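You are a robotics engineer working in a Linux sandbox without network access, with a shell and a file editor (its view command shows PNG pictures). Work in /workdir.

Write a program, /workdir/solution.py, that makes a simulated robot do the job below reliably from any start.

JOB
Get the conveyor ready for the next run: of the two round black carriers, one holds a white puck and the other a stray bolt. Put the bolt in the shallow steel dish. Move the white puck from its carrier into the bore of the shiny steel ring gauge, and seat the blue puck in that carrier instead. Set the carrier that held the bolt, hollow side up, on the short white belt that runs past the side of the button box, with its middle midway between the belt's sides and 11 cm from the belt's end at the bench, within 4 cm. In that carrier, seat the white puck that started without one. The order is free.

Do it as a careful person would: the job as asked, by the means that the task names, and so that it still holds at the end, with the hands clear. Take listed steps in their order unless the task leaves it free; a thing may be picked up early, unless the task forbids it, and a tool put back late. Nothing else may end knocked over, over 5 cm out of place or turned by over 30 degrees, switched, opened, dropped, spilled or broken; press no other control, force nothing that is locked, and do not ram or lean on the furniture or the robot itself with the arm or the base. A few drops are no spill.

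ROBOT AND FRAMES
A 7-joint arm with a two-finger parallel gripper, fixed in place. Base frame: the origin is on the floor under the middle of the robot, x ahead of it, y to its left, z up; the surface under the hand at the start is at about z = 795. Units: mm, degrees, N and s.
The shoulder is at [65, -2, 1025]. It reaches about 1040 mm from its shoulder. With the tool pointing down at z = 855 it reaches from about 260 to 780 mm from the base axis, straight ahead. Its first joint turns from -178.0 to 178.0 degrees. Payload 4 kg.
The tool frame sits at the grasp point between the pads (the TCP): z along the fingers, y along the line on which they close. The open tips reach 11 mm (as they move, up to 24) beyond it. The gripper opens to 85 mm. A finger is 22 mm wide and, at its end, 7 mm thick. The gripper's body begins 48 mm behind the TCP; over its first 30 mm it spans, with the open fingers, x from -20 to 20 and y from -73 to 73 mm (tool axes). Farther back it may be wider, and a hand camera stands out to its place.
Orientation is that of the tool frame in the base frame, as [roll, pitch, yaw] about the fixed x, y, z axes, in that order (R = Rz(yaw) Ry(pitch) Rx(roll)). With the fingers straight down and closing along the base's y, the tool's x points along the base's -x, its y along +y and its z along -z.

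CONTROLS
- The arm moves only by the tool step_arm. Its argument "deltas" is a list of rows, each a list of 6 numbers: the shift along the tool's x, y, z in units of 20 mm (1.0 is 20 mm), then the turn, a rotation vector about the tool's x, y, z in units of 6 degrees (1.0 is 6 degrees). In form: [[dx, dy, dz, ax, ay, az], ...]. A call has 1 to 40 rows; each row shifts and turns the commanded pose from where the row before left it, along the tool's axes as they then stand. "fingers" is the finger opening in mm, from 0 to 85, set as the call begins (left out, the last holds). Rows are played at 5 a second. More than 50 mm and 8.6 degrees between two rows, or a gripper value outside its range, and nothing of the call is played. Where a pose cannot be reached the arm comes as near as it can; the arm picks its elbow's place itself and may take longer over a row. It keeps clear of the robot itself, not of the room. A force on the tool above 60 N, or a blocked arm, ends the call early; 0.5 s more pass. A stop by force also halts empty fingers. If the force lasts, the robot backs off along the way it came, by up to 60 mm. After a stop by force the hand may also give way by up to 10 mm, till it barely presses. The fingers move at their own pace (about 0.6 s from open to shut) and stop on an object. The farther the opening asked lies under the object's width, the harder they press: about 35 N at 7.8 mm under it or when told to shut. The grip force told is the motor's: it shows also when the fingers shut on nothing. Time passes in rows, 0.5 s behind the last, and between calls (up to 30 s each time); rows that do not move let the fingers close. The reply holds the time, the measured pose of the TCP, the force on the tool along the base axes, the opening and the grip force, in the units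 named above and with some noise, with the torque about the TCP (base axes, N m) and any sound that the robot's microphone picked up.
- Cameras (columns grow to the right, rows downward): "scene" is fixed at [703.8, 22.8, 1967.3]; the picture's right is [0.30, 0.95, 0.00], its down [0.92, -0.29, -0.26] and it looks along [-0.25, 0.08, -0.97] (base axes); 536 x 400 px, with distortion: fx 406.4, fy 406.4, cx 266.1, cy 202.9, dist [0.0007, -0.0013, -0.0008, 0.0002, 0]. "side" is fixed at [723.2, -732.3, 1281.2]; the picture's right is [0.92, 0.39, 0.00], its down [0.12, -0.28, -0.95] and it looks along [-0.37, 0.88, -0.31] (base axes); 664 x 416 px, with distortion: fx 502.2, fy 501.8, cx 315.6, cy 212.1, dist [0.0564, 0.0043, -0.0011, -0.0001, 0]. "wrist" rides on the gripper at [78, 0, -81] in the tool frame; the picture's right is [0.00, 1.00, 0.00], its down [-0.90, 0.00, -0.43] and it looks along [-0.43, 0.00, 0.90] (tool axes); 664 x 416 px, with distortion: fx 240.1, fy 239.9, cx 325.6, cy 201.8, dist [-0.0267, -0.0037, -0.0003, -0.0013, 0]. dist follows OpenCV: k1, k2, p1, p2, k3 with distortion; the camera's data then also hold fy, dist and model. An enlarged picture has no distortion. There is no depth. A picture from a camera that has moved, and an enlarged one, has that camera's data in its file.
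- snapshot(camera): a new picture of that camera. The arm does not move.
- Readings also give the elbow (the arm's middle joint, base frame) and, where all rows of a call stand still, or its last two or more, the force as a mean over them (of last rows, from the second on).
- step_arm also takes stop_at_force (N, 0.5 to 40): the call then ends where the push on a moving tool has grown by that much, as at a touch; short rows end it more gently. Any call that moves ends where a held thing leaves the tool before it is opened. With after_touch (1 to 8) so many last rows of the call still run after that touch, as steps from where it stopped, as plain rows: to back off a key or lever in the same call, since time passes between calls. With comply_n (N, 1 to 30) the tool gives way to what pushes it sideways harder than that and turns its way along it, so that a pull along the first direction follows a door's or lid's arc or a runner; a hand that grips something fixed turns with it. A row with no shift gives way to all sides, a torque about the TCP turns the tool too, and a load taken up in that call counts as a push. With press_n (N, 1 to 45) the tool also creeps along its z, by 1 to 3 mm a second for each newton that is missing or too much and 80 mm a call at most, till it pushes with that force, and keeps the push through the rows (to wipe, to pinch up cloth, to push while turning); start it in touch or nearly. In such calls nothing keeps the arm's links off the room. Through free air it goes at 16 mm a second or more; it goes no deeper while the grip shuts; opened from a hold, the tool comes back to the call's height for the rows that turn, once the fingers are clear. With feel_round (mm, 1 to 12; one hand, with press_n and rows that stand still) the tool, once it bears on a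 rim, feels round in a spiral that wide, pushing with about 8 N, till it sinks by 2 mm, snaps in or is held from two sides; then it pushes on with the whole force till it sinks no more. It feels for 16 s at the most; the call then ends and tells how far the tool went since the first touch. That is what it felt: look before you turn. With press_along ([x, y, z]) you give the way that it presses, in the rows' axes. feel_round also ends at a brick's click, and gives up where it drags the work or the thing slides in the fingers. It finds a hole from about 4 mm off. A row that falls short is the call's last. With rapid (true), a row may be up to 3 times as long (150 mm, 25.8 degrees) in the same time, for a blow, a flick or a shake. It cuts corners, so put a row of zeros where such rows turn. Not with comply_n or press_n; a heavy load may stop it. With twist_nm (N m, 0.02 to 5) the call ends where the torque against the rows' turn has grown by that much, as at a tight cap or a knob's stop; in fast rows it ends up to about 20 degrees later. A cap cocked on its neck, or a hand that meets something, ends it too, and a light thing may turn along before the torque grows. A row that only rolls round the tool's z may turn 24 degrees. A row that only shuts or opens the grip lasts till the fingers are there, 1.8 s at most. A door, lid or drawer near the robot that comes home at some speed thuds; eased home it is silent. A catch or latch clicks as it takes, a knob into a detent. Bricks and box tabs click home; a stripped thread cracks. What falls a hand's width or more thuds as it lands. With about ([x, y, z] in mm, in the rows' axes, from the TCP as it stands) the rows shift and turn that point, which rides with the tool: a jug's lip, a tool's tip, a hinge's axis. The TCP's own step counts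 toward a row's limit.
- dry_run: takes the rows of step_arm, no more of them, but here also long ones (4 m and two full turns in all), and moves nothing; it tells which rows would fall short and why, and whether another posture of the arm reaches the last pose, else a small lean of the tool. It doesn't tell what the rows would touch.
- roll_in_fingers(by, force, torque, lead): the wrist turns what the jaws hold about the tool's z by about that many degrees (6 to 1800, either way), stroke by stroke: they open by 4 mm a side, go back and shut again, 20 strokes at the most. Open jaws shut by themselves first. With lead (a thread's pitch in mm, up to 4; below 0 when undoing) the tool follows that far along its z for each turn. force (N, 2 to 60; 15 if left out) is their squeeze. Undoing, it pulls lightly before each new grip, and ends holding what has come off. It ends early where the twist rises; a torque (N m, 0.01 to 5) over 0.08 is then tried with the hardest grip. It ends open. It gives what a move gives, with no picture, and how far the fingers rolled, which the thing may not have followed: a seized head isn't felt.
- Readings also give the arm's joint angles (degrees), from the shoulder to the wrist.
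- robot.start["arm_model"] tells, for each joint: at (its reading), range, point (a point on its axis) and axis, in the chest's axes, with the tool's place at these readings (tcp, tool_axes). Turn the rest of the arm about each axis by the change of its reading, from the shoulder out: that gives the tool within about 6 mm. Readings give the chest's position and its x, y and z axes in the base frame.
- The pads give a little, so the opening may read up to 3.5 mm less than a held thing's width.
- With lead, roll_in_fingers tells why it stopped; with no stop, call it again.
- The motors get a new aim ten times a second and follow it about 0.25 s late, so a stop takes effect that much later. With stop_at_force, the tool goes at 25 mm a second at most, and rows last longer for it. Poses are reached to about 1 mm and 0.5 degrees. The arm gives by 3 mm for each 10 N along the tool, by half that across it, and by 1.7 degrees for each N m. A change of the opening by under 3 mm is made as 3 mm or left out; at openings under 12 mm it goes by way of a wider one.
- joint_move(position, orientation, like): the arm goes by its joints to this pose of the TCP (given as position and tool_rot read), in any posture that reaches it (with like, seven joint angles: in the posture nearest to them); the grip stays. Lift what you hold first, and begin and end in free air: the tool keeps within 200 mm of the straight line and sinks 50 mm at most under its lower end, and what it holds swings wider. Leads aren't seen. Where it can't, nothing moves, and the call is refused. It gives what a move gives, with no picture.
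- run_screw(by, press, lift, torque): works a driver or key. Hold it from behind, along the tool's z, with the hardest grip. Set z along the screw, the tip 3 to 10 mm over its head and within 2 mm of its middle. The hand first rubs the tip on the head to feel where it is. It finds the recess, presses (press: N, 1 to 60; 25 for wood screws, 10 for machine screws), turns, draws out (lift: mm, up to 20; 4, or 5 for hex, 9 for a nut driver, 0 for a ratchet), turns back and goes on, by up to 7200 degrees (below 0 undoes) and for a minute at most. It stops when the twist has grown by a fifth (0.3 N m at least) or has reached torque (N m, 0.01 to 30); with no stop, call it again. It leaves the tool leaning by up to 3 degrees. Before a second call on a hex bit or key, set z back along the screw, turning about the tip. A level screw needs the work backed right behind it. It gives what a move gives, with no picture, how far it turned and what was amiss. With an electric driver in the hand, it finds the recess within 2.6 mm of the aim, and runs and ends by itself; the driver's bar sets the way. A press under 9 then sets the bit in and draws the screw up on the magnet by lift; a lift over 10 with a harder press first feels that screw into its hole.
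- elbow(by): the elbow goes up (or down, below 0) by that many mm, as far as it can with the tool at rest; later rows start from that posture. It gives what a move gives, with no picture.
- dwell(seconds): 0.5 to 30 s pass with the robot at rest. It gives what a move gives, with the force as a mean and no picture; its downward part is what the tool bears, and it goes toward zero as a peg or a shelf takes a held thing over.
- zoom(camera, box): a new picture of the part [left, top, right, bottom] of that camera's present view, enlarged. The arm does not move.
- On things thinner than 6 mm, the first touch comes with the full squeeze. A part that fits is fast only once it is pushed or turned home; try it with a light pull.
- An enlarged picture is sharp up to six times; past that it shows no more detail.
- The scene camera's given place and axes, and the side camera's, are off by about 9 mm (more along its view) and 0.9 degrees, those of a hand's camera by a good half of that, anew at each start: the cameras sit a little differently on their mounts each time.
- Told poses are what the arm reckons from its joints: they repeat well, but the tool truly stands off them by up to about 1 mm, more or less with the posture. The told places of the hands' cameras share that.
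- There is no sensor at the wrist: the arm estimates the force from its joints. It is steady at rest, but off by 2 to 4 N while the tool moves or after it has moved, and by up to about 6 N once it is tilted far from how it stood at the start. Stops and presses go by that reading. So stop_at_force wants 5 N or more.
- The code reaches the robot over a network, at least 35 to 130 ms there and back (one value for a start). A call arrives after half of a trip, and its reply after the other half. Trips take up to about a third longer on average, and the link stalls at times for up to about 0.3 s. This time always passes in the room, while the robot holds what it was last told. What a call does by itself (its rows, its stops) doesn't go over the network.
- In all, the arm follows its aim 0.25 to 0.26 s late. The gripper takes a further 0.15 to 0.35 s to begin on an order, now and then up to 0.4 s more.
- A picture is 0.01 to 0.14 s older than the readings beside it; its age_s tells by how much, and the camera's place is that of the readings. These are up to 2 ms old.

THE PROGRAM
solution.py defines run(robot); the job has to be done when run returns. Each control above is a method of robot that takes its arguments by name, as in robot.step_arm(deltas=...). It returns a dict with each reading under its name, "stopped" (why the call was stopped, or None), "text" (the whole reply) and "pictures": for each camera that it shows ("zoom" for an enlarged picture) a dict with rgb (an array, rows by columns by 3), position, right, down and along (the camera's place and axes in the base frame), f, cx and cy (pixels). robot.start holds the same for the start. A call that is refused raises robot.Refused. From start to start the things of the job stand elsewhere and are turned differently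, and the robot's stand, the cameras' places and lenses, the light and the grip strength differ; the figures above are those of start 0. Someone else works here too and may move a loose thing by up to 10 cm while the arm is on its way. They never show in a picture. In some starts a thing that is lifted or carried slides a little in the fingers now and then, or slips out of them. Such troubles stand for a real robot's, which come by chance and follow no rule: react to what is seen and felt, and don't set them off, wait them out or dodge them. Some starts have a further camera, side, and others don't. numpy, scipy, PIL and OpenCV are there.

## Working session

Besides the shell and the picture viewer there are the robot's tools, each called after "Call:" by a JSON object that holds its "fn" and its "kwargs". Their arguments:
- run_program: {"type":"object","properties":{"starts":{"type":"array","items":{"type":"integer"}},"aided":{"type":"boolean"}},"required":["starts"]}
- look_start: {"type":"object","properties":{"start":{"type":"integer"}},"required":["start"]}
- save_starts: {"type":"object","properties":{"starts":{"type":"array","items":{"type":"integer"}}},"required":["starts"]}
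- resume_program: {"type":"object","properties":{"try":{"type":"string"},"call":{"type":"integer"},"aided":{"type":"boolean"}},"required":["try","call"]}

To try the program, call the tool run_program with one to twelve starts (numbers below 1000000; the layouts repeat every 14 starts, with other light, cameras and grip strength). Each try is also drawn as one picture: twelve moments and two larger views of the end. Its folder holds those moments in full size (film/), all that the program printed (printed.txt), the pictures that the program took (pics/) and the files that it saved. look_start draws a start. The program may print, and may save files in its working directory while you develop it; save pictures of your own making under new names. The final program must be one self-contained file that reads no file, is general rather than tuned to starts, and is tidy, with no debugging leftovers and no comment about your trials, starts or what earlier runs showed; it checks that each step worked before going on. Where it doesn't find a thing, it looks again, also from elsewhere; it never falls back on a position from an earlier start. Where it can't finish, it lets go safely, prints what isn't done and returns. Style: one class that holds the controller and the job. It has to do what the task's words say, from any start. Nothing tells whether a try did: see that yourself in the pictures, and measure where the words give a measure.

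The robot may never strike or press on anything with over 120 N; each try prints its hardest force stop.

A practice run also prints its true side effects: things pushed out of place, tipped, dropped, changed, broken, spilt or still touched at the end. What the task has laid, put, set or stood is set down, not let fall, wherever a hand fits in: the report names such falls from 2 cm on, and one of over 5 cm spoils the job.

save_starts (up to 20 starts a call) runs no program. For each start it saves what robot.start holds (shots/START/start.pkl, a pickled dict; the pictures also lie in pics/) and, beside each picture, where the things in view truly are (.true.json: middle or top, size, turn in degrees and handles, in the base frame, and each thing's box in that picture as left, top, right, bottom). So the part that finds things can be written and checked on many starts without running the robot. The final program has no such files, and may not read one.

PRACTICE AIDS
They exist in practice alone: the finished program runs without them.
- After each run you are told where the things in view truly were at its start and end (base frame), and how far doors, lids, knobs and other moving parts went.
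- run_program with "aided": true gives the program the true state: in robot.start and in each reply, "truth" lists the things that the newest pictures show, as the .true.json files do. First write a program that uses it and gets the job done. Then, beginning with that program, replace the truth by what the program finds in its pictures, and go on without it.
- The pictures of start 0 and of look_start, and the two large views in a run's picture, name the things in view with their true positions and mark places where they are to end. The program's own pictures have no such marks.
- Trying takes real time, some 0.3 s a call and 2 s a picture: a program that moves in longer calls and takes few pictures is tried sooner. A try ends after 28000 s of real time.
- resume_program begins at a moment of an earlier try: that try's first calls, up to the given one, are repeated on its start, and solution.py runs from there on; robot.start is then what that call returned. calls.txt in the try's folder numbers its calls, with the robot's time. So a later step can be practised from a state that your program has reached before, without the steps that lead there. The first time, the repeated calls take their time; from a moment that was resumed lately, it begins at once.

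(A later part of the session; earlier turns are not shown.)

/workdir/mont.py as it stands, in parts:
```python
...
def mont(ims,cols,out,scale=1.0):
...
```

View /workdir/my/m.png

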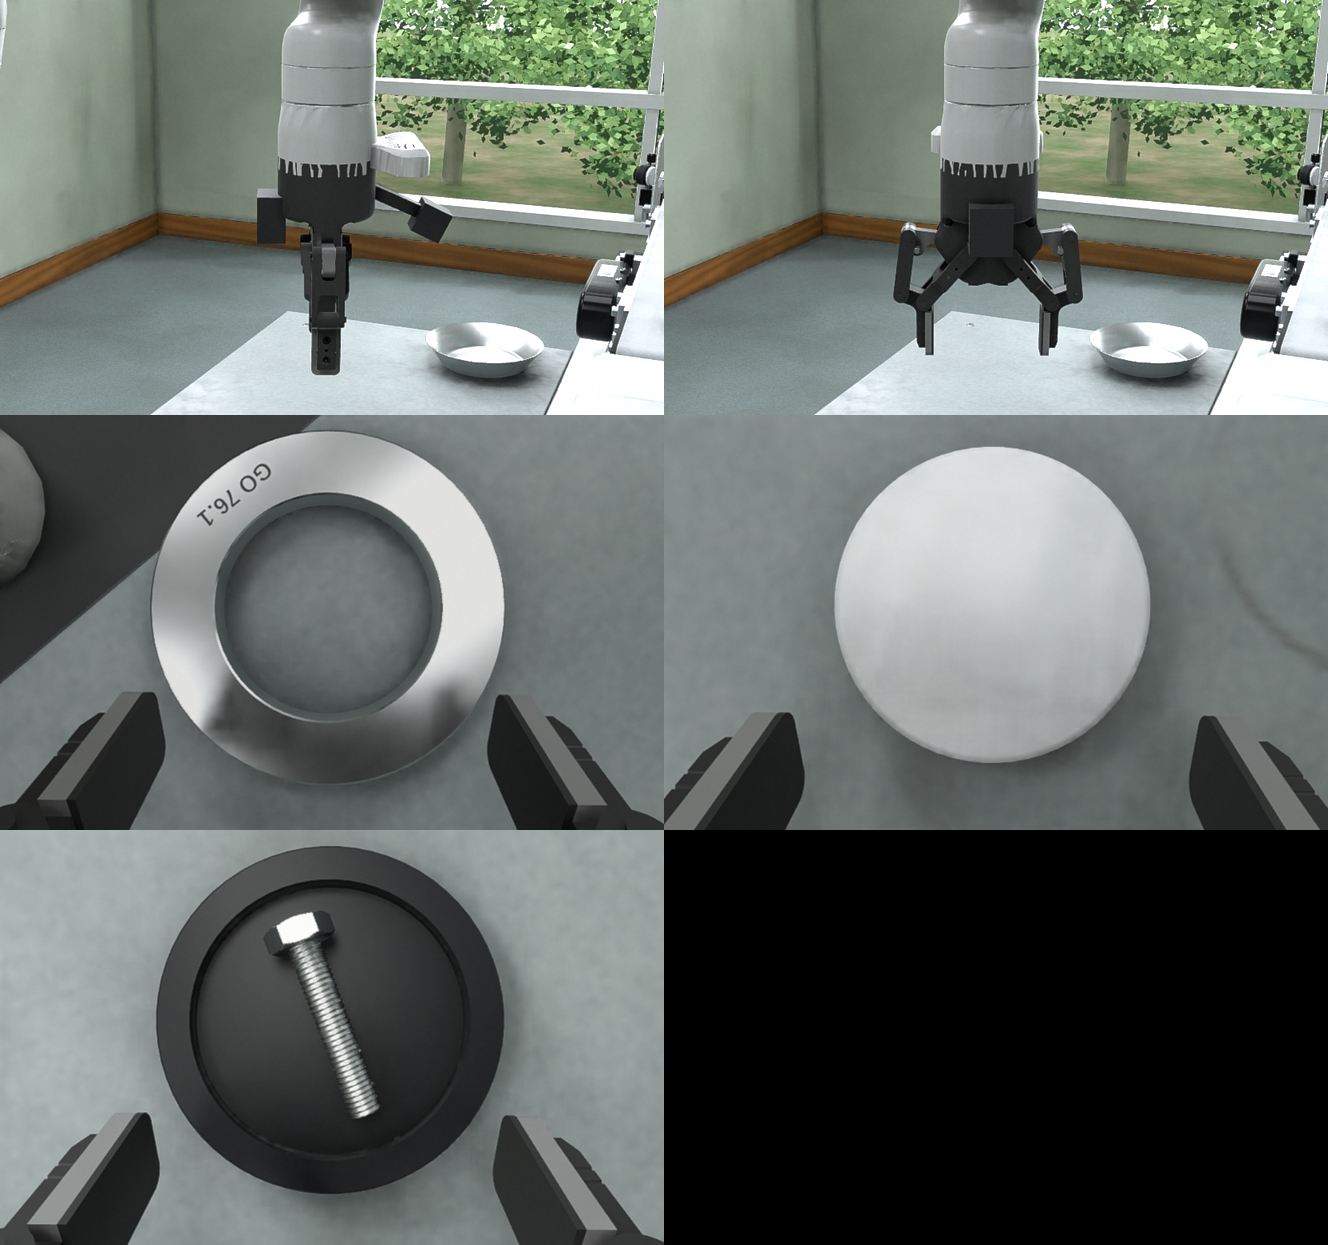

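```bash
cd /workdir; cat > vis.py <<'E'
import numpy as np, cv2
def project(pic, P):
    d = np.asarray(P, float) - pic['position']
    z = d @ pic['along']; x = d @ pic['right'] / z; y = d @ pic['down'] / z
    if 'dist' in pic:
        k1, k2, p1, p2, k3 = pic['dist']; r2 = x*x + y*y; g = 1 + r2*(k1 + r2*(k2 + r2*k3))
        x, y = x*g + 2*p1*x*y + p2*(r2 + 2*x*x), y*g + p1*(r2 + 2*y*y) + 2*p2*x*y
    return np.stack([pic['cx'] + pic['f']*x, pic['cy'] + pic.get('fy', pic['f'])*y], -1)
def rect(pic, x0, x1, y0, y1, z, s=1.0, grid=50):
    X, Y = np.meshgrid(np.arange(x1, x0, -s), np.arange(y1, y0, -s), indexing='ij')
    uv = project(pic, np.stack([X, Y, np.full_like(X, z, dtype=float)], -1)).astype(np.float32)
    im = cv2.remap(pic['rgb'][:, :, ::-1].copy(), uv[..., 0], uv[..., 1], cv2.INTER_CUBIC)
    if grid:
        for x in range(int(np.ceil(x0/grid))*grid, x1, grid):
            cv2.putText(im, str(x), (0, int((x1-x)/s)), 0, 0.35, (0, 0, 255))
            for y in range(int(np.ceil(y0/grid))*grid, y1, grid):
                cv2.circle(im, (int((y1-y)/s), int((x1-x)/s)), 1, (0, 0, 255), -1)
        for y in range(int(np.ceil(y0/grid))*grid, y1, grid):
            cv2.putText(im, str(y), (int((y1-y)/s), 10), 0, 0.35, (0, 0, 255))
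    return im
E
python3 -c "
import pickle
from vis import *; from mont import mont
L=pickle.load(open('runs/003_start0/log.pkl','rb'))
W=[r['pictures']['wrist'] for t,r in L if t=='w'][3:]
mont([rect(W[0],500,950,-100,650,945),rect(W[1],500,950,-100,650,945),rect(W[2],500,950,-350,400,945),rect(W[3],500,950,-100,650,945)],2,'my/m.png')
"
```

```text
(no output)
```

View /workdir/my/m.png

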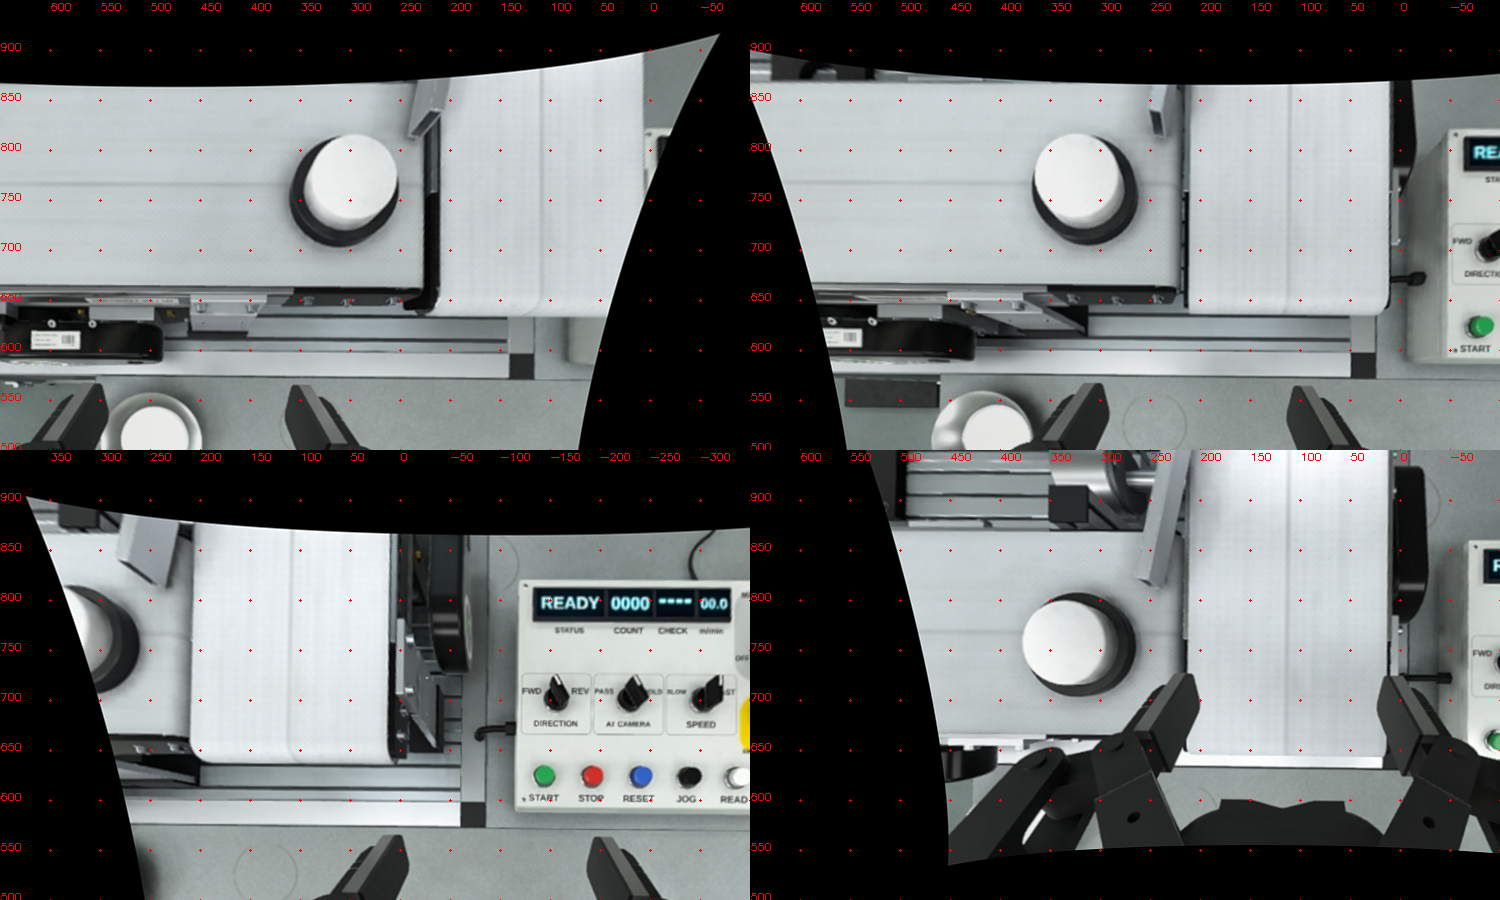

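```bash
cd /workdir; df -h . | tail -1; cat > gather.py <<'E'
import numpy as np, cv2, json
from scipy.spatial.transform import Rotation
EYE = np.array([78.0, 0.0, -81.0])
class G:
    def __init__(s, robot):
        s.robot = robot; s.reading = robot.start; s.tags = []
    @staticmethod
    def axes(pose):
        return Rotation.from_euler('xyz', [180 + pose[5], -pose[4], pose[3]], degrees=True).as_matrix()
    def move(s, goal):
        goal = np.array(goal, float); d = goal - s.pose
        n = int(max(1, np.ceil(np.linalg.norm(d[:3]) / 35), np.ceil(np.abs(d[3:]).sum() / 8)))
        rows = []
        for i in range(n):
            a, b = s.pose + d * i / n, s.pose + d * (i + 1) / n
            A, B = s.axes(a), s.axes(b)
            rows.append([float(v) for v in np.r_[A.T @ (b - a)[:3] / 20, Rotation.from_matrix(A.T @ B).as_rotvec(degrees=True) / 6]])
        for k in range(0, n, 40):
            s.reading = s.robot.step_arm(deltas=rows[k:k + 40])
        s.pose = goal
        e = np.array(s.reading['position']) - goal[:3]
        if np.abs(e).max() > 2 or s.reading['stopped']: print('ERR', goal.round(), e.round(1), s.reading['joint angles'], s.reading['stopped'])
    def eye(s, at, az, tilt, lean=0):
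        pose = np.array([0, 0, 0, az, tilt, lean], float)
        pose[:3] = np.array(at) - s.axes(pose) @ EYE
        s.move(pose)
    def snap(s, tag):
        s.pic = s.robot.snapshot(camera='wrist')['pictures']['wrist']; s.note(tag)
    def note(s, tag):
        s.tags.append((tag, s.reading['position'], s.reading['tool_rot'], s.reading['joint angles'])); json.dump(s.tags, open('tags.json', 'w'))
    def zoom(s, tag, c, r):
        R = Rotation.from_euler('xyz', s.reading['tool_rot'], degrees=True).as_matrix()
        a = np.linspace(0, 6.28, 24); P = np.array(c) + r * np.c_[np.cos(a), np.sin(a), 0 * a]
        q = (P - s.reading['position']) @ R - EYE
        z = q @ [-0.43, 0, 0.9]; u = 325.6 + 240 * q[:, 1] / z; v = 201.8 + 240 * (q @ [-0.9, 0, -0.43]) / z
        s.robot.zoom(camera='wrist', box=[int(max(0, u.min())), int(max(0, v.min())), int(min(664, u.max())), int(min(416, v.max()))]); s.note(tag)

def run(robot):
    g = G(robot)
    T = {}
    def learn(r):
        for t in r['truth']:
            c = t.get('centre', t.get('top')); T[(t['name'], tuple(c))] = t
    learn(robot.start); learn(robot.snapshot(camera='scene')); g.note('scene'); learn(robot.snapshot(camera='side')); g.note('side')
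    g.reading = robot.joint_move(position=[330, -50, 1180], orientation=[180, -10, 0], like=[-10, 0, 0, 90, 0, 80, 10])
    g.pose = np.array([330, -50, 1180, 0, 10, 0.0])
    for y in (-50, 200, 450):
        g.eye([380, y, 1270], 0, 12); g.snap('bench')
    learn(robot.snapshot(camera='scene')); g.note('scene')
    json.dump(list(T.values()), open('truth.json', 'w'))
    f = lambda n: [np.array(k[1]) for k in T if k[0] == n]
    g.eye([580, 200, 1280], 0, 30); g.snap('conv')
    goal = f('cross belt start')[0]
    g.eye([goal[0] - 160, goal[1], 1220], 0, 30); g.snap('belt')
    A = [p for p in f('puck') if p[2] > 900][0]
    az = np.degrees(np.arctan2(A[1], A[0] - 60))
    g.eye([A[0], A[1], 1130], az, 35); g.zoom('A', A, 65)
    g.eye([500, 150, 1200], 10, 25)
    c = [p for p in f('puck carrier') if p[2] < 900][0] + [0, 0, 7]
    for az, tilt, h, off in ((0, 25, 300, 0), (0, 25, 170, 35), (0, 25, 170, -35), (90, 25, 160, 0), (-90, 25, 160, 0), (-90, 0, 180, 0), (-90, 40, 170, 0)):
        g.eye(c + [0, off - (25 if tilt == 0 else 0), h], az, tilt); g.zoom('cal', c, 62)
    g.eye([400, 150, 1100], 0, 25)
    for tag, ps, r in (('puck', [p for p in f('puck') if p[2] < 900], 50), ('ring', f('ring gauge'), 72), ('dish', f('scrap dish'), 90)):
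        for p in ps:
            az = np.degrees(np.arctan2(p[1], p[0] - 60)) + (0 if np.hypot(p[0] - 60, p[1]) > 400 else 100)
            g.eye([p[0], p[1], 1100], az, 30)
            g.eye([p[0], p[1], 1020 if tag == 'dish' else 990], az, 30); g.snap(tag + '_wide'); g.zoom(tag, p + [0, 0, 10], r)
            g.eye([p[0], p[1], 1100], az, 30)
E
cp gather.py solution.py
```

```text
/dev/vda        252G  1.5G   80G   2% /
```

Call:
{"fn": "run_program", "kwargs": {"starts": [1,3,4,7], "aided": true}}

```text
start 1: the program crashed; ended at 60 s after 41 calls; force stops 1, the hardest at 88 N; side effects: none; picture: runs/004_start1/film.png
truly, at the start (base frame, mm): bolt middle [385.0, 90.0, 812.0], turned -90.0 degrees; scrap dish top [492.0, 530.0, 799.0], turned 92.0 degrees; puck middle [746.0, 364.0, 963.0], turned -90.0 degrees; ring gauge bore top [315.0, 290.0, 795.0], turned 140.0 degrees; puck middle [278.0, -57.0, 804.0], turned 14.0 degrees; carrier top [746.0, 364.0, 953.0], turned -90.0 degrees; puck carrier middle [385.0, 90.0, 801.0], turned -90.0 degrees; cross belt start top [750.0, 160.0, 945.0], turned -90.0 degrees; puck middle [467.0, 369.0, 804.0], turned 111.0 degrees; carrier top [385.0, 90.0, 803.0], turned -90.0 degrees; ring gauge middle [315.0, 290.0, 802.0], turned 140.0 degrees
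truly, at the end (base frame, mm): bolt middle [385.0, 90.0, 812.0], turned -90.0 degrees; scrap dish top [492.0, 530.0, 799.0], turned 92.0 degrees; puck middle [746.0, 364.0, 963.0], turned -90.0 degrees; ring gauge bore top [315.0, 290.0, 795.0], turned 140.0 degrees; puck middle [278.0, -57.0, 804.0], turned 14.0 degrees; carrier top [746.0, 364.0, 953.0], turned -90.0 degrees; puck carrier middle [385.0, 90.0, 801.0], turned -90.0 degrees; cross belt start top [750.0, 160.0, 945.0], turned -90.0 degrees; puck middle [467.0, 369.0, 804.0], turned 111.0 degrees; carrier top [385.0, 90.0, 803.0], turned -90.0 degrees; start button middle [639.0, -105.0, 874.0], slid to -0.0 (shut 0.0, open 4.0); puck carrier middle [746.0, 364.0, 952.0], turned -90.0 degrees; direction switch middle [740.0, -120.0, 881.0], turned to -30.0 degrees (shut -30.0, open 30.0); stop button middle [639.0, -167.0, 874.0], slid to -0.0 (shut 0.0, open 4.0); camera hold switch middle [740.0, -215.0, 881.0], turned to -30.0 degrees (shut -30.0, open 30.0); reset button middle [639.0, -229.0, 874.0], slid to -0.0 (shut 0.0, open 4.0)
truly, parts that move: start button slides from 0 (shut) to 4 (open) mm: -0 at the start, -0 to -0 on the way, -0 at the end; direction switch turns from -30 (shut) to 30 (open) degrees: -30 at the start, -30 to -30 on the way, -30 at the end; stop button slides from 0 (shut) to 4 (open) mm: -0 at the start, -0 to -0 on the way, -0 at the end; reset button slides from 0 (shut) to 4 (open) mm: -0 at the start, -0 to -0 on the way, -0 at the end; camera hold switch turns from -30 (shut) to 30 (open) degrees: -30 at the start, -30 to -30 on the way, -30 at the end
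ERR [349.  55. 872.   0.  25.   0.] [ 0.9 66.9  0.5] [4.4, 13.3, -38.2, 145.0, 80.3, 24.4, -115.4] None
ERR [385.  54. 862.  90.  25.   0.] [-29.4  69.9  10.8] [-29.0, 37.8, -86.0, 144.7, 86.9, 52.2, -109.6] None
ERR [385. 126. 862. -90.  25.   0.] [42.8 10.8 10.5] [29.5, 41.6, 19.2, 87.2, -13.0, 79.3, -175.6] None
ERR [385. 143. 907. -90.   0.   0.] [58.6 -2.5 10.2] [48.1, 25.2, 39.1, 105.4, -18.5, 56.6, -170.1] None
ERR [385.  98. 866. -90.  40.   0.] [14.8 34.1 10.2] [34.9, 51.3, 32.4, 80.2, -19.9, 96.4, -167.1] None
ERR [364. 150. 994.   0.  25.   0.] [84.3 13.7 10. ] [51.6, 25.4, 19.3, 88.4, 15.4, 78.1, -116.5] None
ERR [276. -84. 991.  85.  30.   0.] [-75.  287.7  11.7] [80.4, -10.8, -10.4, 132.5, 32.6, 59.4, -101.2] None
ERR [276. -84. 881.  85.  30.   0.] [-75.6 288.7  12.6] [30.2, 32.1, -86.1, 144.9, 64.4, 70.9, -156.8] None
ERR [276. -84. 991.  85.  30.   0.] [-74.6 287.5  11.5] [2.6, 30.8, -119.6, 131.5, 50.4, 88.2, -136.0] None
ERR [447. 351. 991.  42.  30.   0.] [ 214.1 -230.7    8.5] [-10.0, 58.7, -84.2, 75.6, 87.5, 98.2, -98.4] None
ERR [447. 351. 881.  42.  30.   0.] [ 217.9 -226.6   74.7] [-12.1, 61.6, -83.0, 84.8, 93.1, 92.4, -108.2] stopped in row 4: the force on the tool passed its limit at 88 N (the readings are from after the stop); the commanded pose is now the measured one
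Traceback (most recent call last):
  File "solution.py", line 67, in run
    g.eye([p[0], p[1], 1020 if tag == 'dish' else 990], az, 30); g.snap(tag + '_wide'); g.zoom(tag, p + [0, 0, 10], r)
                                                                                        ~~~~~~^^^^^^^^^^^^^^^^^^^^^^^^
  File "solution.py", line 36, in zoom
    s.robot.zoom(camera='wrist', box=[int(max(0, u.min())), int(max(0, v.min())), int(min(664, u.max())), int(min(416, v.max()))]); s.note(tag)
    ~~~~~~~~~~~~^^^^^^^^^^^^^^^^^^^^^^^^^^^^^^^^^^^^^^^^^^^^^^^^^^^^^^^^^^^^^^^^^^^^^^^^^^^^^^^^^^^^^^^^^^^^^^^^^^^^^^^^^^^^^^^^^^
Refused: 532 is not a number from 0 to 416

start 3: the program ran to its end; ended at 69 s after 52 calls; force stops 0; side effects: none; picture: runs/004_start3/film.png
truly, at the start (base frame, mm): bolt middle [463.0, 90.0, 812.0], turned -90.0 degrees; scrap dish top [421.0, 515.0, 799.0], turned -35.0 degrees; puck middle [796.0, 364.0, 963.0], turned -90.0 degrees; ring gauge bore top [312.0, 222.0, 795.0], turned -172.0 degrees; puck middle [356.0, 102.0, 804.0], turned -90.0 degrees; carrier top [796.0, 364.0, 953.0], turned -90.0 degrees; puck carrier middle [463.0, 90.0, 801.0], turned -90.0 degrees; cross belt start top [800.0, 160.0, 945.0], turned -90.0 degrees; puck middle [532.0, 263.0, 804.0], turned 75.0 degrees; carrier top [463.0, 90.0, 803.0], turned -90.0 degrees; ring gauge middle [312.0, 222.0, 802.0], turned -172.0 degrees; plain steel dish middle [421.0, 515.0, 811.0], turned -35.0 degrees
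truly, at the end (base frame, mm): bolt middle [463.0, 90.0, 812.0], turned -90.0 degrees; scrap dish top [421.0, 515.0, 799.0], turned -35.0 degrees; puck middle [796.0, 364.0, 963.0], turned -90.0 degrees; ring gauge bore top [312.0, 222.0, 795.0], turned -172.0 degrees; puck middle [356.0, 102.0, 804.0], turned -90.0 degrees; carrier top [796.0, 364.0, 953.0], turned -90.0 degrees; puck carrier middle [463.0, 90.0, 801.0], turned -90.0 degrees; cross belt start top [800.0, 160.0, 945.0], turned -90.0 degrees; puck middle [532.0, 263.0, 804.0], turned 75.0 degrees; carrier top [463.0, 90.0, 803.0], turned -90.0 degrees; plain steel dish middle [421.0, 515.0, 811.0], turned -35.0 degrees; ring gauge middle [312.0, 222.0, 802.0], turned -172.0 degrees; puck carrier middle [796.0, 364.0, 952.0], turned -90.0 degrees
truly, parts that move: start button slides from 0 (shut) to 4 (open) mm: -0 at the start, -0 to -0 on the way, -0 at the end; direction switch turns from -30 (shut) to 30 (open) degrees: -30 at the start, -30 to -30 on the way, -30 at the end; stop button slides from 0 (shut) to 4 (open) mm: -0 at the start, -0 to -0 on the way, -0 at the end; reset button slides from 0 (shut) to 4 (open) mm: -0 at the start, -0 to -0 on the way, -0 at the end; jog button slides from 0 (shut) to 4 (open) mm: -0 at the start, -0 to -0 on the way, -0 at the end
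ERR [405. 493. 991.  55.  30.   0.] [-12.3 -51.2  -0.2] [175.3, -49.0, 90.7, 103.8, 65.5, 53.7, -31.4] None
ERR [405. 493. 911.  55.  30.   0.] [-11.2 -52.2  74.2] [175.3, -49.3, 91.4, 104.4, 66.1, 53.0, -31.7] None
ERR [405. 493. 991.  55.  30.   0.] [-11.8 -52.4  75.4] [174.0, -45.8, 83.5, 95.0, 57.7, 63.3, -24.6] None

start 4: the program crashed; ended at 55 s after 36 calls; force stops 0; side effects: none; picture: runs/004_start4/film.png
truly, at the start (base frame, mm): bolt middle [391.0, 90.0, 812.0], turned -90.0 degrees; scrap dish top [449.0, 530.0, 799.0], turned 58.0 degrees; puck middle [746.0, 364.0, 963.0], turned -90.0 degrees; ring gauge bore top [390.0, 266.0, 795.0], turned 55.0 degrees; puck middle [213.0, 127.0, 804.0], turned 46.0 degrees; carrier top [746.0, 364.0, 953.0], turned -90.0 degrees; puck carrier middle [391.0, 90.0, 801.0], turned -90.0 degrees; cross belt start top [750.0, 160.0, 945.0], turned -90.0 degrees; puck middle [545.0, 98.0, 804.0], turned 4.0 degrees; carrier top [391.0, 90.0, 803.0], turned -90.0 degrees; ring gauge middle [390.0, 266.0, 802.0], turned 55.0 degrees; puck carrier middle [746.0, 364.0, 952.0], turned -90.0 degrees
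truly, at the end (base frame, mm): bolt middle [391.0, 90.0, 812.0], turned -90.0 degrees; scrap dish top [449.0, 530.0, 799.0], turned 58.0 degrees; puck middle [746.0, 364.0, 963.0], turned -90.0 degrees; ring gauge bore top [390.0, 266.0, 795.0], turned 55.0 degrees; puck middle [213.0, 127.0, 804.0], turned 46.0 degrees; carrier top [746.0, 364.0, 953.0], turned -90.0 degrees; puck carrier middle [391.0, 90.0, 801.0], turned -90.0 degrees; cross belt start top [750.0, 160.0, 945.0], turned -90.0 degrees; puck middle [545.0, 98.0, 804.0], turned 4.0 degrees; carrier top [391.0, 90.0, 803.0], turned -90.0 degrees; ring gauge middle [390.0, 266.0, 802.0], turned 55.0 degrees; plain steel dish middle [449.0, 530.0, 811.0], turned 58.0 degrees; puck carrier middle [746.0, 364.0, 952.0], turned -90.0 degrees
truly, parts that move: start button slides from 0 (shut) to 4 (open) mm: -0 at the start, -0 to -0 on the way, -0 at the end; direction switch turns from -30 (shut) to 30 (open) degrees: -30 at the start, -30 to -30 on the way, -30 at the end; stop button slides from 0 (shut) to 4 (open) mm: -0 at the start, -0 to -0 on the way, -0 at the end; reset button slides from 0 (shut) to 4 (open) mm: -0 at the start, -0 to -0 on the way, -0 at the end
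ERR [355.  55. 872.   0.  25.   0.] [ 1.2 55.2  0.6] [-11.5, 17.2, -54.1, 145.0, 84.0, 29.5, -116.6] None
ERR [391.  54. 862.  90.  25.   0.] [-29.6  57.7  10.6] [-33.2, 37.6, -86.0, 145.0, 88.0, 50.2, -106.6] None
ERR [391. 126. 862. -90.  25.   0.] [42.5 -1.5  9.9] [26.8, 41.7, 17.0, 86.7, -11.1, 79.2, -175.5] None
ERR [391. 143. 907. -90.   0.   0.] [ 59.  -14.5   9.6] [44.4, 25.0, 36.7, 105.0, -17.7, 56.5, -168.8] None
ERR [391.  98. 866. -90.  40.   0.] [14.  21.7 10.4] [33.0, 51.2, 31.2, 79.8, -18.3, 96.2, -166.8] None
ERR [364. 150. 994.   0.  25.   0.] [88.5  7.4  9.6] [49.5, 25.3, 17.6, 88.5, 15.9, 77.9, -116.2] None
ERR [234. 110. 991. 140.  30.   0.] [153.8 167.    9.4] [3.5, 5.4, -27.6, 119.0, -22.9, 32.5, 47.2] None
ERR [234. 110. 881. 140.  30.   0.] [152.2 166.1   9.6] [2.9, 20.7, -32.8, 130.2, -27.1, 6.9, 55.5] None
Traceback (most recent call last):
  File "solution.py", line 67, in run
    g.eye([p[0], p[1], 1020 if tag == 'dish' else 990], az, 30); g.snap(tag + '_wide'); g.zoom(tag, p + [0, 0, 10], r)
                                                                                        ~~~~~~^^^^^^^^^^^^^^^^^^^^^^^^
  File "solution.py", line 36, in zoom
    s.robot.zoom(camera='wrist', box=[int(max(0, u.min())), int(max(0, v.min())), int(min(664, u.max())), int(min(416, v.max()))]); s.note(tag)
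    ~~~~~~~~~~~~^^^^^^^^^^^^^^^^^^^^^^^^^^^^^^^^^^^^^^^^^^^^^^^^^^^^^^^^^^^^^^^^^^^^^^^^^^^^^^^^^^^^^^^^^^^^^^^^^^^^^^^^^^^^^^^^^^
Refused: 487 is not a number from 0 to 416

start 7: the program ran to its end; ended at 71 s after 52 calls; force stops 0; side effects: none; picture: runs/004_start7/film.png
truly, at the start (base frame, mm): bolt middle [473.0, 90.0, 812.0], turned -90.0 degrees; scrap dish top [528.0, 560.0, 799.0], turned -166.0 degrees; puck middle [796.0, 364.0, 963.0], turned -90.0 degrees; ring gauge bore top [273.0, 225.0, 795.0], turned -119.0 degrees; puck middle [327.0, 24.0, 804.0], turned -63.0 degrees; carrier top [796.0, 364.0, 953.0], turned -90.0 degrees; puck carrier middle [473.0, 90.0, 801.0], turned -90.0 degrees; cross belt start top [800.0, 160.0, 945.0], turned -90.0 degrees; puck middle [426.0, 228.0, 804.0], turned -89.0 degrees; carrier top [473.0, 90.0, 803.0], turned -90.0 degrees; ring gauge middle [273.0, 225.0, 802.0], turned -119.0 degrees
truly, at the end (base frame, mm): bolt middle [473.0, 90.0, 812.0], turned -90.0 degrees; scrap dish top [528.0, 560.0, 799.0], turned -166.0 degrees; puck middle [796.0, 364.0, 963.0], turned -90.0 degrees; ring gauge bore top [273.0, 225.0, 795.0], turned -119.0 degrees; puck middle [327.0, 24.0, 804.0], turned -63.0 degrees; carrier top [796.0, 364.0, 953.0], turned -90.0 degrees; puck carrier middle [473.0, 90.0, 801.0], turned -90.0 degrees; cross belt start top [800.0, 160.0, 945.0], turned -90.0 degrees; puck middle [426.0, 228.0, 804.0], turned -89.0 degrees; carrier top [473.0, 90.0, 803.0], turned -90.0 degrees; plain steel dish middle [528.0, 560.0, 811.0], turned -166.0 degrees; puck carrier middle [796.0, 364.0, 952.0], turned -90.0 degrees; ring gauge middle [273.0,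 225.0, 802.0], turned -119.0 degrees
truly, parts that move: start button slides from 0 (shut) to 4 (open) mm: -0 at the start, -0 to -0 on the way, -0 at the end; direction switch turns from -30 (shut) to 30 (open) degrees: -30 at the start, -30 to -30 on the way, -30 at the end; stop button slides from 0 (shut) to 4 (open) mm: -0 at the start, -0 to -0 on the way, -0 at the end; reset button slides from 0 (shut) to 4 (open) mm: -0 at the start, -0 to -0 on the way, -0 at the end; jog button slides from 0 (shut) to 4 (open) mm: -0 at the start, -0 to -0 on the way, -0 at the end
ERR [511. 539. 991.  50.  30.   0.] [-58.1 -90.5   0.5] [175.4, -55.0, 91.8, 92.8, 61.3, 57.5, -12.2] None
ERR [511. 539. 911.  50.  30.   0.] [-56.9 -91.1  54.2] [175.3, -55.8, 95.0, 95.4, 62.8, 53.2, -13.3] None
ERR [511. 539. 991.  50.  30.   0.] [-57.  -91.6  54.8] [175.1, -51.3, 89.0, 86.8, 55.3, 62.7, -7.8] None
```

```bash
mkdir -p /workdir/src; cd /workdir/src; cat > 00_head.py <<'E'
"""Get the conveyor ready: clear the bolt, gauge the old puck and load both carriers.

A pose is [x, y, z, heading, tilt, lean] in mm and degrees. The heading is the compass
direction of the hand's camera side, tilt swings the fingertips toward that side and lean
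swings them along the line on which they close. Things are dicts with a shape and the
middle of their foot ("at").
"""
import cv2
import numpy as np
from scipy import ndimage
from scipy.optimize import least_squares
from scipy.spatial.transform import Rotation

UP = np.array([0.0, 0.0, 1.0])

# Outer radius, height and edge rounding of the parts.
SHAPES = {
    "puck": (38.0, 19.0, 2.0),
    "carrier": (50.0, 13.0, 0.5),
    "ring": (60.0, 14.0, 0.5),
    "dish": (75.0, 32.0, 0.5),
    "bolt": (30.0, 17.0, 0.0),
}
POCKET_FLOOR = 8.0      # a carrier's floor above its foot
WALL_RADIUS = 44.0      # where a carrier's wall is pinched, from its middle
DISH_FLOOR = 4.0
BENCH_HEIGHT = 795.0
BELT_RISE = 150.0       # the belts above the bench
BELT_WIDTH = 200.0
GOAL_FROM_END = 110.0

CAMERA_IN_TOOL = np.array([78.0, 0.0, -81.0])
OPEN = 85.0
PAD_HALF_WIDTH = 11.0


class ConveyorJob:
    """Controls the arm and does the job with it."""

    def __init__(self, robot):
        self.robot = robot
        self.reading = robot.start
        self.pose = self.measured_pose()
        self.opening = OPEN
        model = robot.start["arm_model"]
        points = np.array(model["point"], float)
        self.shoulder = np.array([*points[0, :2], points[1, 2]]) + robot.start["chest position"]
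        joints = [points[1], points[3], points[5], np.array(model["tcp"], float)]
        self.links = np.linalg.norm(np.diff(joints, axis=0), axis=1)
        self.bench = BENCH_HEIGHT
        self.mount_error = np.zeros(6)
        self.things = {}
        self.belt = None
        self.held = None

E
cat > 10_arm.py <<'E'
    # ------------------------------------------------------------------ arm model

    @staticmethod
    def axes(pose):
        """The tool's axes as the columns of a matrix."""
        angles = [180 + pose[5], -pose[4], pose[3]]
        return Rotation.from_euler("xyz", angles, degrees=True).as_matrix()

    @staticmethod
    def direction(heading):
        return np.array([np.cos(np.radians(heading)), np.sin(np.radians(heading)), 0.0])

    @staticmethod
    def shifted(pose, shift):
        return pose + np.r_[shift, 0.0, 0.0, 0.0]

    @staticmethod
    def tip_reach(opening):
        """How far the fingertips stand beyond the TCP at this opening."""
        return float(np.interp(opening, [20, 40, 60, 76, 85], [24.1, 22.5, 18.9, 14.3, 11.0]))

    def pose_with(self, in_tool, at, heading, tilt=0.0, lean=0.0):
        """The pose that puts a point of the tool at a given place."""
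        pose = np.array([0.0, 0.0, 0.0, heading, tilt, lean])
        pose[:3] = at - self.axes(pose) @ in_tool
        return pose

    def measured_pose(self):
        roll, pitch, yaw = self.reading["tool_rot"]
        return np.array([*self.reading["position"], yaw, -pitch, roll % 360 - 180], float)

    def bearing(self, point):
        """The heading from the shoulder to a point."""
        x, y = (point[:3] - self.shoulder)[:2]
        return np.degrees(np.arctan2(y, x))

    def wrist_offset(self, pose):
        return pose[:3] - self.links[2] * self.axes(pose)[:, 2] - self.shoulder

    def overreach(self, pose):
        """By how many mm the wrist lies beyond a nearly straight arm."""
        return np.linalg.norm(self.wrist_offset(pose)) - (self.links[0] + self.links[1] - 8)

    def posture(self, pose):
        """The elbow-up joint angles for a pose."""
        upper, fore, _ = self.links
        wrist = self.wrist_offset(pose)
        span = np.clip(np.linalg.norm(wrist), upper - fore + 1, upper + fore - 0.1)
        pan = np.arctan2(wrist[1], wrist[0])
        lift = (np.arctan2(np.hypot(*wrist[:2]), wrist[2])
                - np.arccos((upper ** 2 + span ** 2 - fore ** 2) / (2 * upper * span)))
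        bend = np.arccos((span ** 2 - upper ** 2 - fore ** 2) / (2 * upper * fore))
        forearm = Rotation.from_euler("ZY", [pan, lift + bend]).as_matrix()
        hand = forearm.T @ self.axes(pose) * [-1, -1, 1]
        twist = np.arctan2(hand[1, 2], hand[0, 2])
        flex = np.arccos(np.clip(hand[2, 2], -1, 1))
        roll = np.arctan2(hand[2, 1], -hand[2, 0])
        return np.degrees([pan, lift, 0.0, bend, -twist, flex, -roll])

    def tool_place(self, joints):
        """Position and axes of the tool at these joint angles."""
        turn = np.radians(joints)
        upper = Rotation.from_euler("ZY", turn[:2])
        fore = upper * Rotation.from_euler("ZY", [-turn[2], turn[3]])
        hand = fore * Rotation.from_euler("ZYZ", [-turn[4], turn[5], np.pi - turn[6]])
        reach = sum(length * link.apply(UP) for length, link in zip(self.links, (upper, fore, hand)))
        return self.shoulder + reach, hand.as_matrix()

    def strain(self, pose):
        """0 for a comfortable pose, growing (about a unit a degree) toward the joints' ends."""
        _, _, _, bend, twist, flex, roll = self.posture(pose)
        excess = [self.overreach(pose), bend - 136, abs(twist) - 80, 22 - flex, flex - 108,
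                  abs(roll) - 155]
        return float(np.maximum(excess, 0).sum())

    # ------------------------------------------------------------------ clearance

    def hand_spheres(self, opening):
        """Spheres [x, y, z, radius] in the tool frame that cover the hand and its load."""
        tip, half = self.tip_reach(opening), opening / 2
        spheres = [[0, 0, -72, 30], [0, 0, -110, 42], [0, 0, -170, 48], [0, 0, -240, 48],
                   [0, 0, -310, 55], [87, 0, -96, 22], [-42, 0, -97, 24]]
        for side in (-1, 1):
            spheres += [[65, side * 28, -145, 22], [0, side * (45 + half / 3), -80, 15]]
            for x in (-8, 8):
                spheres += [[x, side * (half + 4), tip - 4, 4], [x, side * (half + 6), tip - 20, 6],
                            [x, side * (half + 18), tip - 48, 11]]
        if self.held:
            radius = SHAPES[self.held["shape"]][0]
            rim = self.held["at"] + radius * self.spokes(self.held["up"], 8)
            spheres += [[*point, 2] for point in rim]
        return np.array(spheres, float)

    def clearance(self, position, axes, spheres, ignore=(), bench=False):
        """The least distance from the hand to the things, the conveyor and, if asked, the bench."""
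        points = position + spheres[:, :3] @ axes.T
        gaps = [points[:, 2] - self.bench if bench else np.full(len(points), 500.0)]

        def add(*outside):
            outside = np.array(outside)
            gaps.append(np.linalg.norm(np.maximum(outside, 0), axis=0) + np.minimum(outside.max(0), 0))

        for name, thing in self.things.items():
            if name not in ignore:
                radius, height, _ = SHAPES[thing["shape"]]
                add(np.linalg.norm((points - thing["at"])[:, :2], axis=1) - radius,
                    points[:, 2] - thing["at"][2] - height)
        if self.belt and "conveyor" not in ignore:
            along, across, above = self.belt_coordinates(points).T
            add(-8 - along, -150 - across, above)                     # both belts
            add(-50 - along, 350 - across, above - 5)                 # the long belt's motor
            add(-45 - along, across + 220, above + 40)                # the button box
            add(160 - along, np.abs(across - 125) - 25, above - 45)   # the guide rail
        return float((np.min(gaps, axis=0) - spheres[:, 3]).min())

    def belt_coordinates(self, points):
        """Along the short belt from its end, to the left of its middle, and above it."""
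        heading = self.belt["heading"]
        frame = np.column_stack([self.direction(heading), self.direction(heading + 90), UP])
        return (points - self.belt["end"]) @ frame

    def pose_cost(self, poses, opening, ignore=()):
        """0 where all these poses are comfortable and roomy."""
        spheres = self.hand_spheres(opening)
        room = min(self.clearance(pose[:3], self.axes(pose), spheres, ignore) for pose in poses)
        return max(map(self.strain, poses)) + max(0, 20 - room) * 0.4 + max(0, 5 - room) * 6

    def best_heading(self, poses_for, opening, ignore=(), headings=None):
        """The heading whose poses cost least; of equal ones, the one that turns the wrist least."""
        def cost(heading):
            poses = poses_for(heading)
            roll = self.posture(poses[0])[6]
            return (self.pose_cost(poses, opening, ignore) + 0.01 * abs(roll)
                    + 0.005 * abs(roll - self.reading["joint angles"][6]))
        return min(range(-180, 180, 10) if headings is None else headings, key=cost)

E
cat > 20_move.py <<'E'
    # ------------------------------------------------------------------ motion

    def note(self, reading):
        """Take in a reply; raise if what the hand held is gone."""
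        self.reading = reading
        if self.held and reading["gripper_width"] < self.held["width"] - 5:
            self.pose = self.measured_pose()
            self.lose_load()

    def move(self, goal, speed=120.0, touch=None):
        """Move in a straight line. With touch (N), stop on contact and tell whether there was one."""
        start = self.pose
        change = goal - start
        change[3] = (change[3] + 180) % 360 - 180
        length = np.linalg.norm(change[:3])
        count = int(np.clip(np.ceil(max(5 * length / speed, np.abs(change[3:]).sum() / 5)), 1, 40))
        fractions = np.linspace(0, 1, count + 1)
        if not touch:
            fractions = (fractions + (1 - np.cos(np.pi * fractions)) / 2) / 2
        path = start + np.outer(fractions, change)
        rows = []
        for a, b in zip(path, path[1:]):
            turn = Rotation.from_matrix(self.axes(a).T @ self.axes(b)).as_rotvec(degrees=True)
            rows.append(np.r_[self.axes(a).T @ (b - a)[:3] / 20, turn / 6].tolist())
        options = {"stop_at_force": touch} if touch else {}
        self.reading = self.robot.step_arm(deltas=rows, **options)
        stopped, measured = self.reading["stopped"], self.measured_pose()
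        touched = bool(touch and stopped and "as much as was asked" in stopped)
        self.pose = path[-1]
        if touched:
            self.pose = start + change * ((measured - start)[:3] @ change[:3]) / length ** 2
        astray = (stopped and not touched) or np.linalg.norm((measured - self.pose)[:3]) > 5
        if astray:
            self.pose = measured
        self.note(self.reading)
        if astray:
            raise RuntimeError(f"the arm did not get there ({stopped or 'out of reach'})")
        return touched

    def swing(self, goal):
        """Go by the joints to a pose in free air, ending with the elbow up."""
        x, y, z, heading, tilt, lean = map(float, goal)
        orientation = [lean % 360 - 180, -tilt, (heading + 180) % 360 - 180]
        self.reading = self.robot.joint_move(position=[x, y, z], orientation=orientation,
                                             like=self.posture(goal).tolist())
        measured = self.measured_pose()
        astray = self.reading["stopped"] or np.linalg.norm((measured - goal)[:3]) > 5
        self.pose = measured if astray else goal
        self.note(self.reading)
        if astray:
            raise RuntimeError(f"the arm did not get there ({self.reading['stopped']})")

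    def raised(self, pose, height):
        """The pose lifted to at least this height, drawn in as far as the reach demands."""
        pose = self.shifted(pose, UP * max(0.0, height - pose[2]))
        while self.overreach(pose) > 0 and np.linalg.norm((pose[:3] - self.shoulder)[:2]) > 300:
            pose = self.shifted(pose, -5 * self.direction(self.bearing(pose)))
        return pose

    def travel(self, goal):
        """Go to a pose over everything on the way, no higher than it takes."""
        spheres = self.hand_spheres(self.reading["gripper_width"])
        rises = [(leave, arrive) for leave in (0, 90, 140, 200, 250, 300)
                 for arrive in (0, 90, 140, 200, 250, 300)]
        for leave, arrive in sorted(rises, key=sum):
            first = self.raised(self.pose, self.bench + leave) if leave else self.pose
            last = self.raised(goal, self.bench + arrive)
            if all(self.clearance(*self.tool_place(joints), spheres, bench=True) > 25
                   for joints in np.linspace(self.posture(first), self.posture(last), 16)):
                break
        if np.abs(first - self.pose).max() > 0.1:
            self.move(first)
        self.swing(last)
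        if np.abs(goal - last).max() > 0.1:
            self.move(goal)

    def set_fingers(self, opening):
        self.opening = opening
        self.note(self.robot.step_arm(deltas=[[0.0] * 6], fingers=float(opening)))

E
cat > 30_cam.py <<'E'
    # ------------------------------------------------------------------ camera

    @staticmethod
    def spokes(up, count):
        """Unit vectors evenly spread round an axis."""
        first = np.cross(up, [0.0, 1.0, 0.0] if abs(up[1]) < 0.9 else UP)
        first /= np.linalg.norm(first)
        angles = np.arange(count) * 2 * np.pi / count
        return np.outer(np.cos(angles), first) + np.outer(np.sin(angles), np.cross(up, first))

    def camera(self, picture, mount_error=None):
        """A wrist picture's true viewpoint and axes (columns: right, down, along)."""
        error = self.mount_error if mount_error is None else mount_error
        told = np.column_stack([picture["right"], picture["down"], picture["along"]])
        turn = Rotation.from_rotvec(error[3:], degrees=True).as_matrix()
        return picture["position"] + told @ error[:3], told @ turn

    def project(self, picture, points):
        """Pixel columns and rows of points; far outside the picture for those out of view."""
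        origin, axes = self.camera(picture)
        local = (points - origin) @ axes
        depth = np.maximum(local[..., 2], 1e-3)
        x, y = np.clip(local[..., 0] / depth, -2, 2), np.clip(local[..., 1] / depth, -2, 2)
        k1, k2, p1, p2, k3 = picture.get("dist", np.zeros(5))
        r2 = x * x + y * y
        gain = 1 + r2 * (k1 + r2 * (k2 + r2 * k3))
        x, y = (x * gain + 2 * p1 * x * y + p2 * (r2 + 2 * x * x),
                y * gain + 2 * p2 * x * y + p1 * (r2 + 2 * y * y))
        return picture["cx"] + picture["f"] * x, picture["cy"] + picture.get("fy", picture["f"]) * y

    def sample(self, picture, points):
        """The picture's colours at a grid of points; NaN out of view."""
        columns, rows = self.project(picture, points)
        return cv2.remap(picture["rgb"].astype(np.float32), columns.astype(np.float32),
                         rows.astype(np.float32), cv2.INTER_LINEAR, borderValue=[np.nan] * 3)

    def snapshot(self):
        return self.robot.snapshot(camera="wrist")["pictures"]["wrist"]

    def close_up(self, middle, radius):
        """An enlarged wrist picture of a level disc."""
        first, start = self.robot.start["pictures"]["wrist"], self.robot.start
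        start_axes = Rotation.from_euler("xyz", start["tool_rot"], degrees=True).as_matrix()
        pose = self.measured_pose()
        in_tool = (middle + radius * self.spokes(UP, 24) - pose[:3]) @ self.axes(pose)
        columns, rows = self.project(first, start["position"] + in_tool @ start_axes.T)
        height, width = first["rgb"].shape[:2]
        left, right = np.clip([columns.min(), columns.max()], [0, 60], [width - 60, width])
        top, bottom = np.clip([rows.min(), rows.max()], [0, 60], [height - 60, height])
        box = [int(left), int(top), int(right), int(bottom)]
        return self.robot.zoom(camera="wrist", box=box)["pictures"]["zoom"]

    def look_pose(self, eye, heading, tilt):
        return self.pose_with(CAMERA_IN_TOOL, eye, heading, tilt)

E
cat > gather_tail.py <<'E'
import json
class G(ConveyorJob):
    tags = []
    def tag(s, tag):
        s.tags.append((tag, s.reading['position'], s.reading['tool_rot'], s.reading['joint angles'])); json.dump(s.tags, open('tags.json', 'w'))
    def snap(s, tag): s.snapshot(); s.tag(tag)
    def zoom(s, tag, c, r): s.close_up(c, r); s.tag(tag)
    def swing(s, goal):
        t = s.reading['clock']; super().swing(goal)
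        e = np.array(s.reading['joint angles']) - s.posture(goal)
        if np.abs(e).max() > 8: print('posture off', s.posture(goal).round(), s.reading['joint angles'])
        s.times.append(round(s.reading['clock'] - t, 1))

def run(robot):
    g = G(robot); g.times = []
    T = {}
    def learn(r):
        for t in r['truth']:
            c = t.get('centre', t.get('top')); T[(t['name'], tuple(c))] = t
    learn(robot.start)
    for y in (-50, 200, 450):
        g.travel(g.look_pose(np.array([380, y, 1270.]), 0, 12)); g.snap('bench')
    learn(robot.snapshot(camera='scene')); g.tag('scene')
    json.dump(list(T.values()), open('truth.json', 'w'))
    f = lambda n: [np.array(k[1]) for k in T if k[0] == n]
    goal = f('cross belt start')[0]
    g.belt = dict(end=goal - [110, 0, 0], heading=0)
    for i, p in enumerate(f('puck')): g.things[f'p{i}'] = dict(shape='puck', at=p - [0, 0, 9.5])
    g.things['ring'] = dict(shape='ring', at=f('ring gauge bore')[0]); g.things['dish'] = dict(shape='dish', at=f('scrap dish')[0] - [0, 0, 4])
    c = [p for p in f('puck carrier') if p[2] < 900][0] + [0, 0, 7]
    g.things['c'] = dict(shape='carrier', at=c - [0, 0, 13])
    g.travel(g.look_pose(np.array([580, 200, 1280.]), 0, 30)); g.snap('conv')
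    g.travel(g.look_pose(goal + [-160, 0, 275], 0, 30)); g.snap('belt')
    A = [p for p in f('puck') if p[2] > 900][0]
    g.travel(g.look_pose(A + [0, 0, 190], g.bearing(A), 35)); g.snap('A_wide'); g.zoom('A', A, 65)
    b = g.bearing(c)
    for az, tilt, h, off in ((-90, 30, 330, 0), (-90, 30, 200, 35), (-90, 30, 200, -35), (-90, 30, 170, 0), (0, 0, 200, 0), (90, 0, 200, 0), (90, 40, 180, 0)):
        p = g.look_pose(c + h * UP + off * g.direction(b + az + 90) + (25 if tilt == 0 else 0) * g.direction(b + az), b + az, tilt)
        if g.strain(p): print('strain', az, tilt, h, round(g.strain(p), 1), g.posture(p).round())
        g.travel(p); g.zoom('cal', c, 62)
    for tag, ps, r in (('puck', [p for p in f('puck') if p[2] < 900], 50), ('ring', f('ring gauge'), 72), ('dish', f('scrap dish'), 90)):
        for p in ps:
            mk = lambda az: [g.look_pose(np.array([p[0], p[1], 1030 if tag == 'dish' else 990]), az, 30)]
            az = g.best_heading(mk, 85)
            g.travel(mk(az)[0]); g.snap(tag + '_wide'); g.zoom(tag, p + [0, 0, 10], r)
    print(g.times)
E
cat 00_head.py 10_arm.py 20_move.py 30_cam.py gather_tail.py > ../solution.py; cd ..; python3 - <<'E'
import pickle,numpy as np,solution as S
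class R: start=pickle.load(open('shots/0/start.pkl','rb'))
j=S.ConveyorJob(R); print(j.shoulder,j.links,j.posture(j.pose).round(1),R.start['joint angles'])
for p in ([450,0,1000,23,0,0],[542,450,1089,0,35,5],[300,100,900,120,30,0]):
    p=np.array(p,float);q=j.posture(p);a,A=j.tool_place(q);print(q.round(1),a.round(1),np.abs(A-j.axes(p)).max())
E
```

```text
[ 6.0200e+01 -1.0000e-01  1.0246e+03] [420.74056139 314.45454361 309.50059774] [7.130e+01 5.300e+00 0.000e+00 8.300e+01 1.000e-01 9.180e+01 1.085e+02] [70.7, 5.4, -0.4, 83.0, 0.1, 91.7, 108.7]
[ 0.  13.8  0.  99.3  0.  66.9 23. ] [ 450.   -0. 1000.] 2.4783732358208937e-16
[ 54.2  30.    0.   68.6  28.9  58.5 -63. ] [ 542.  450. 1089.] 2.220446049250313e-16
[ -6.1  18.7   0.  125.5 -28.5  58.  146.1] [300. 100. 900.] 4.996003610813204e-16
```

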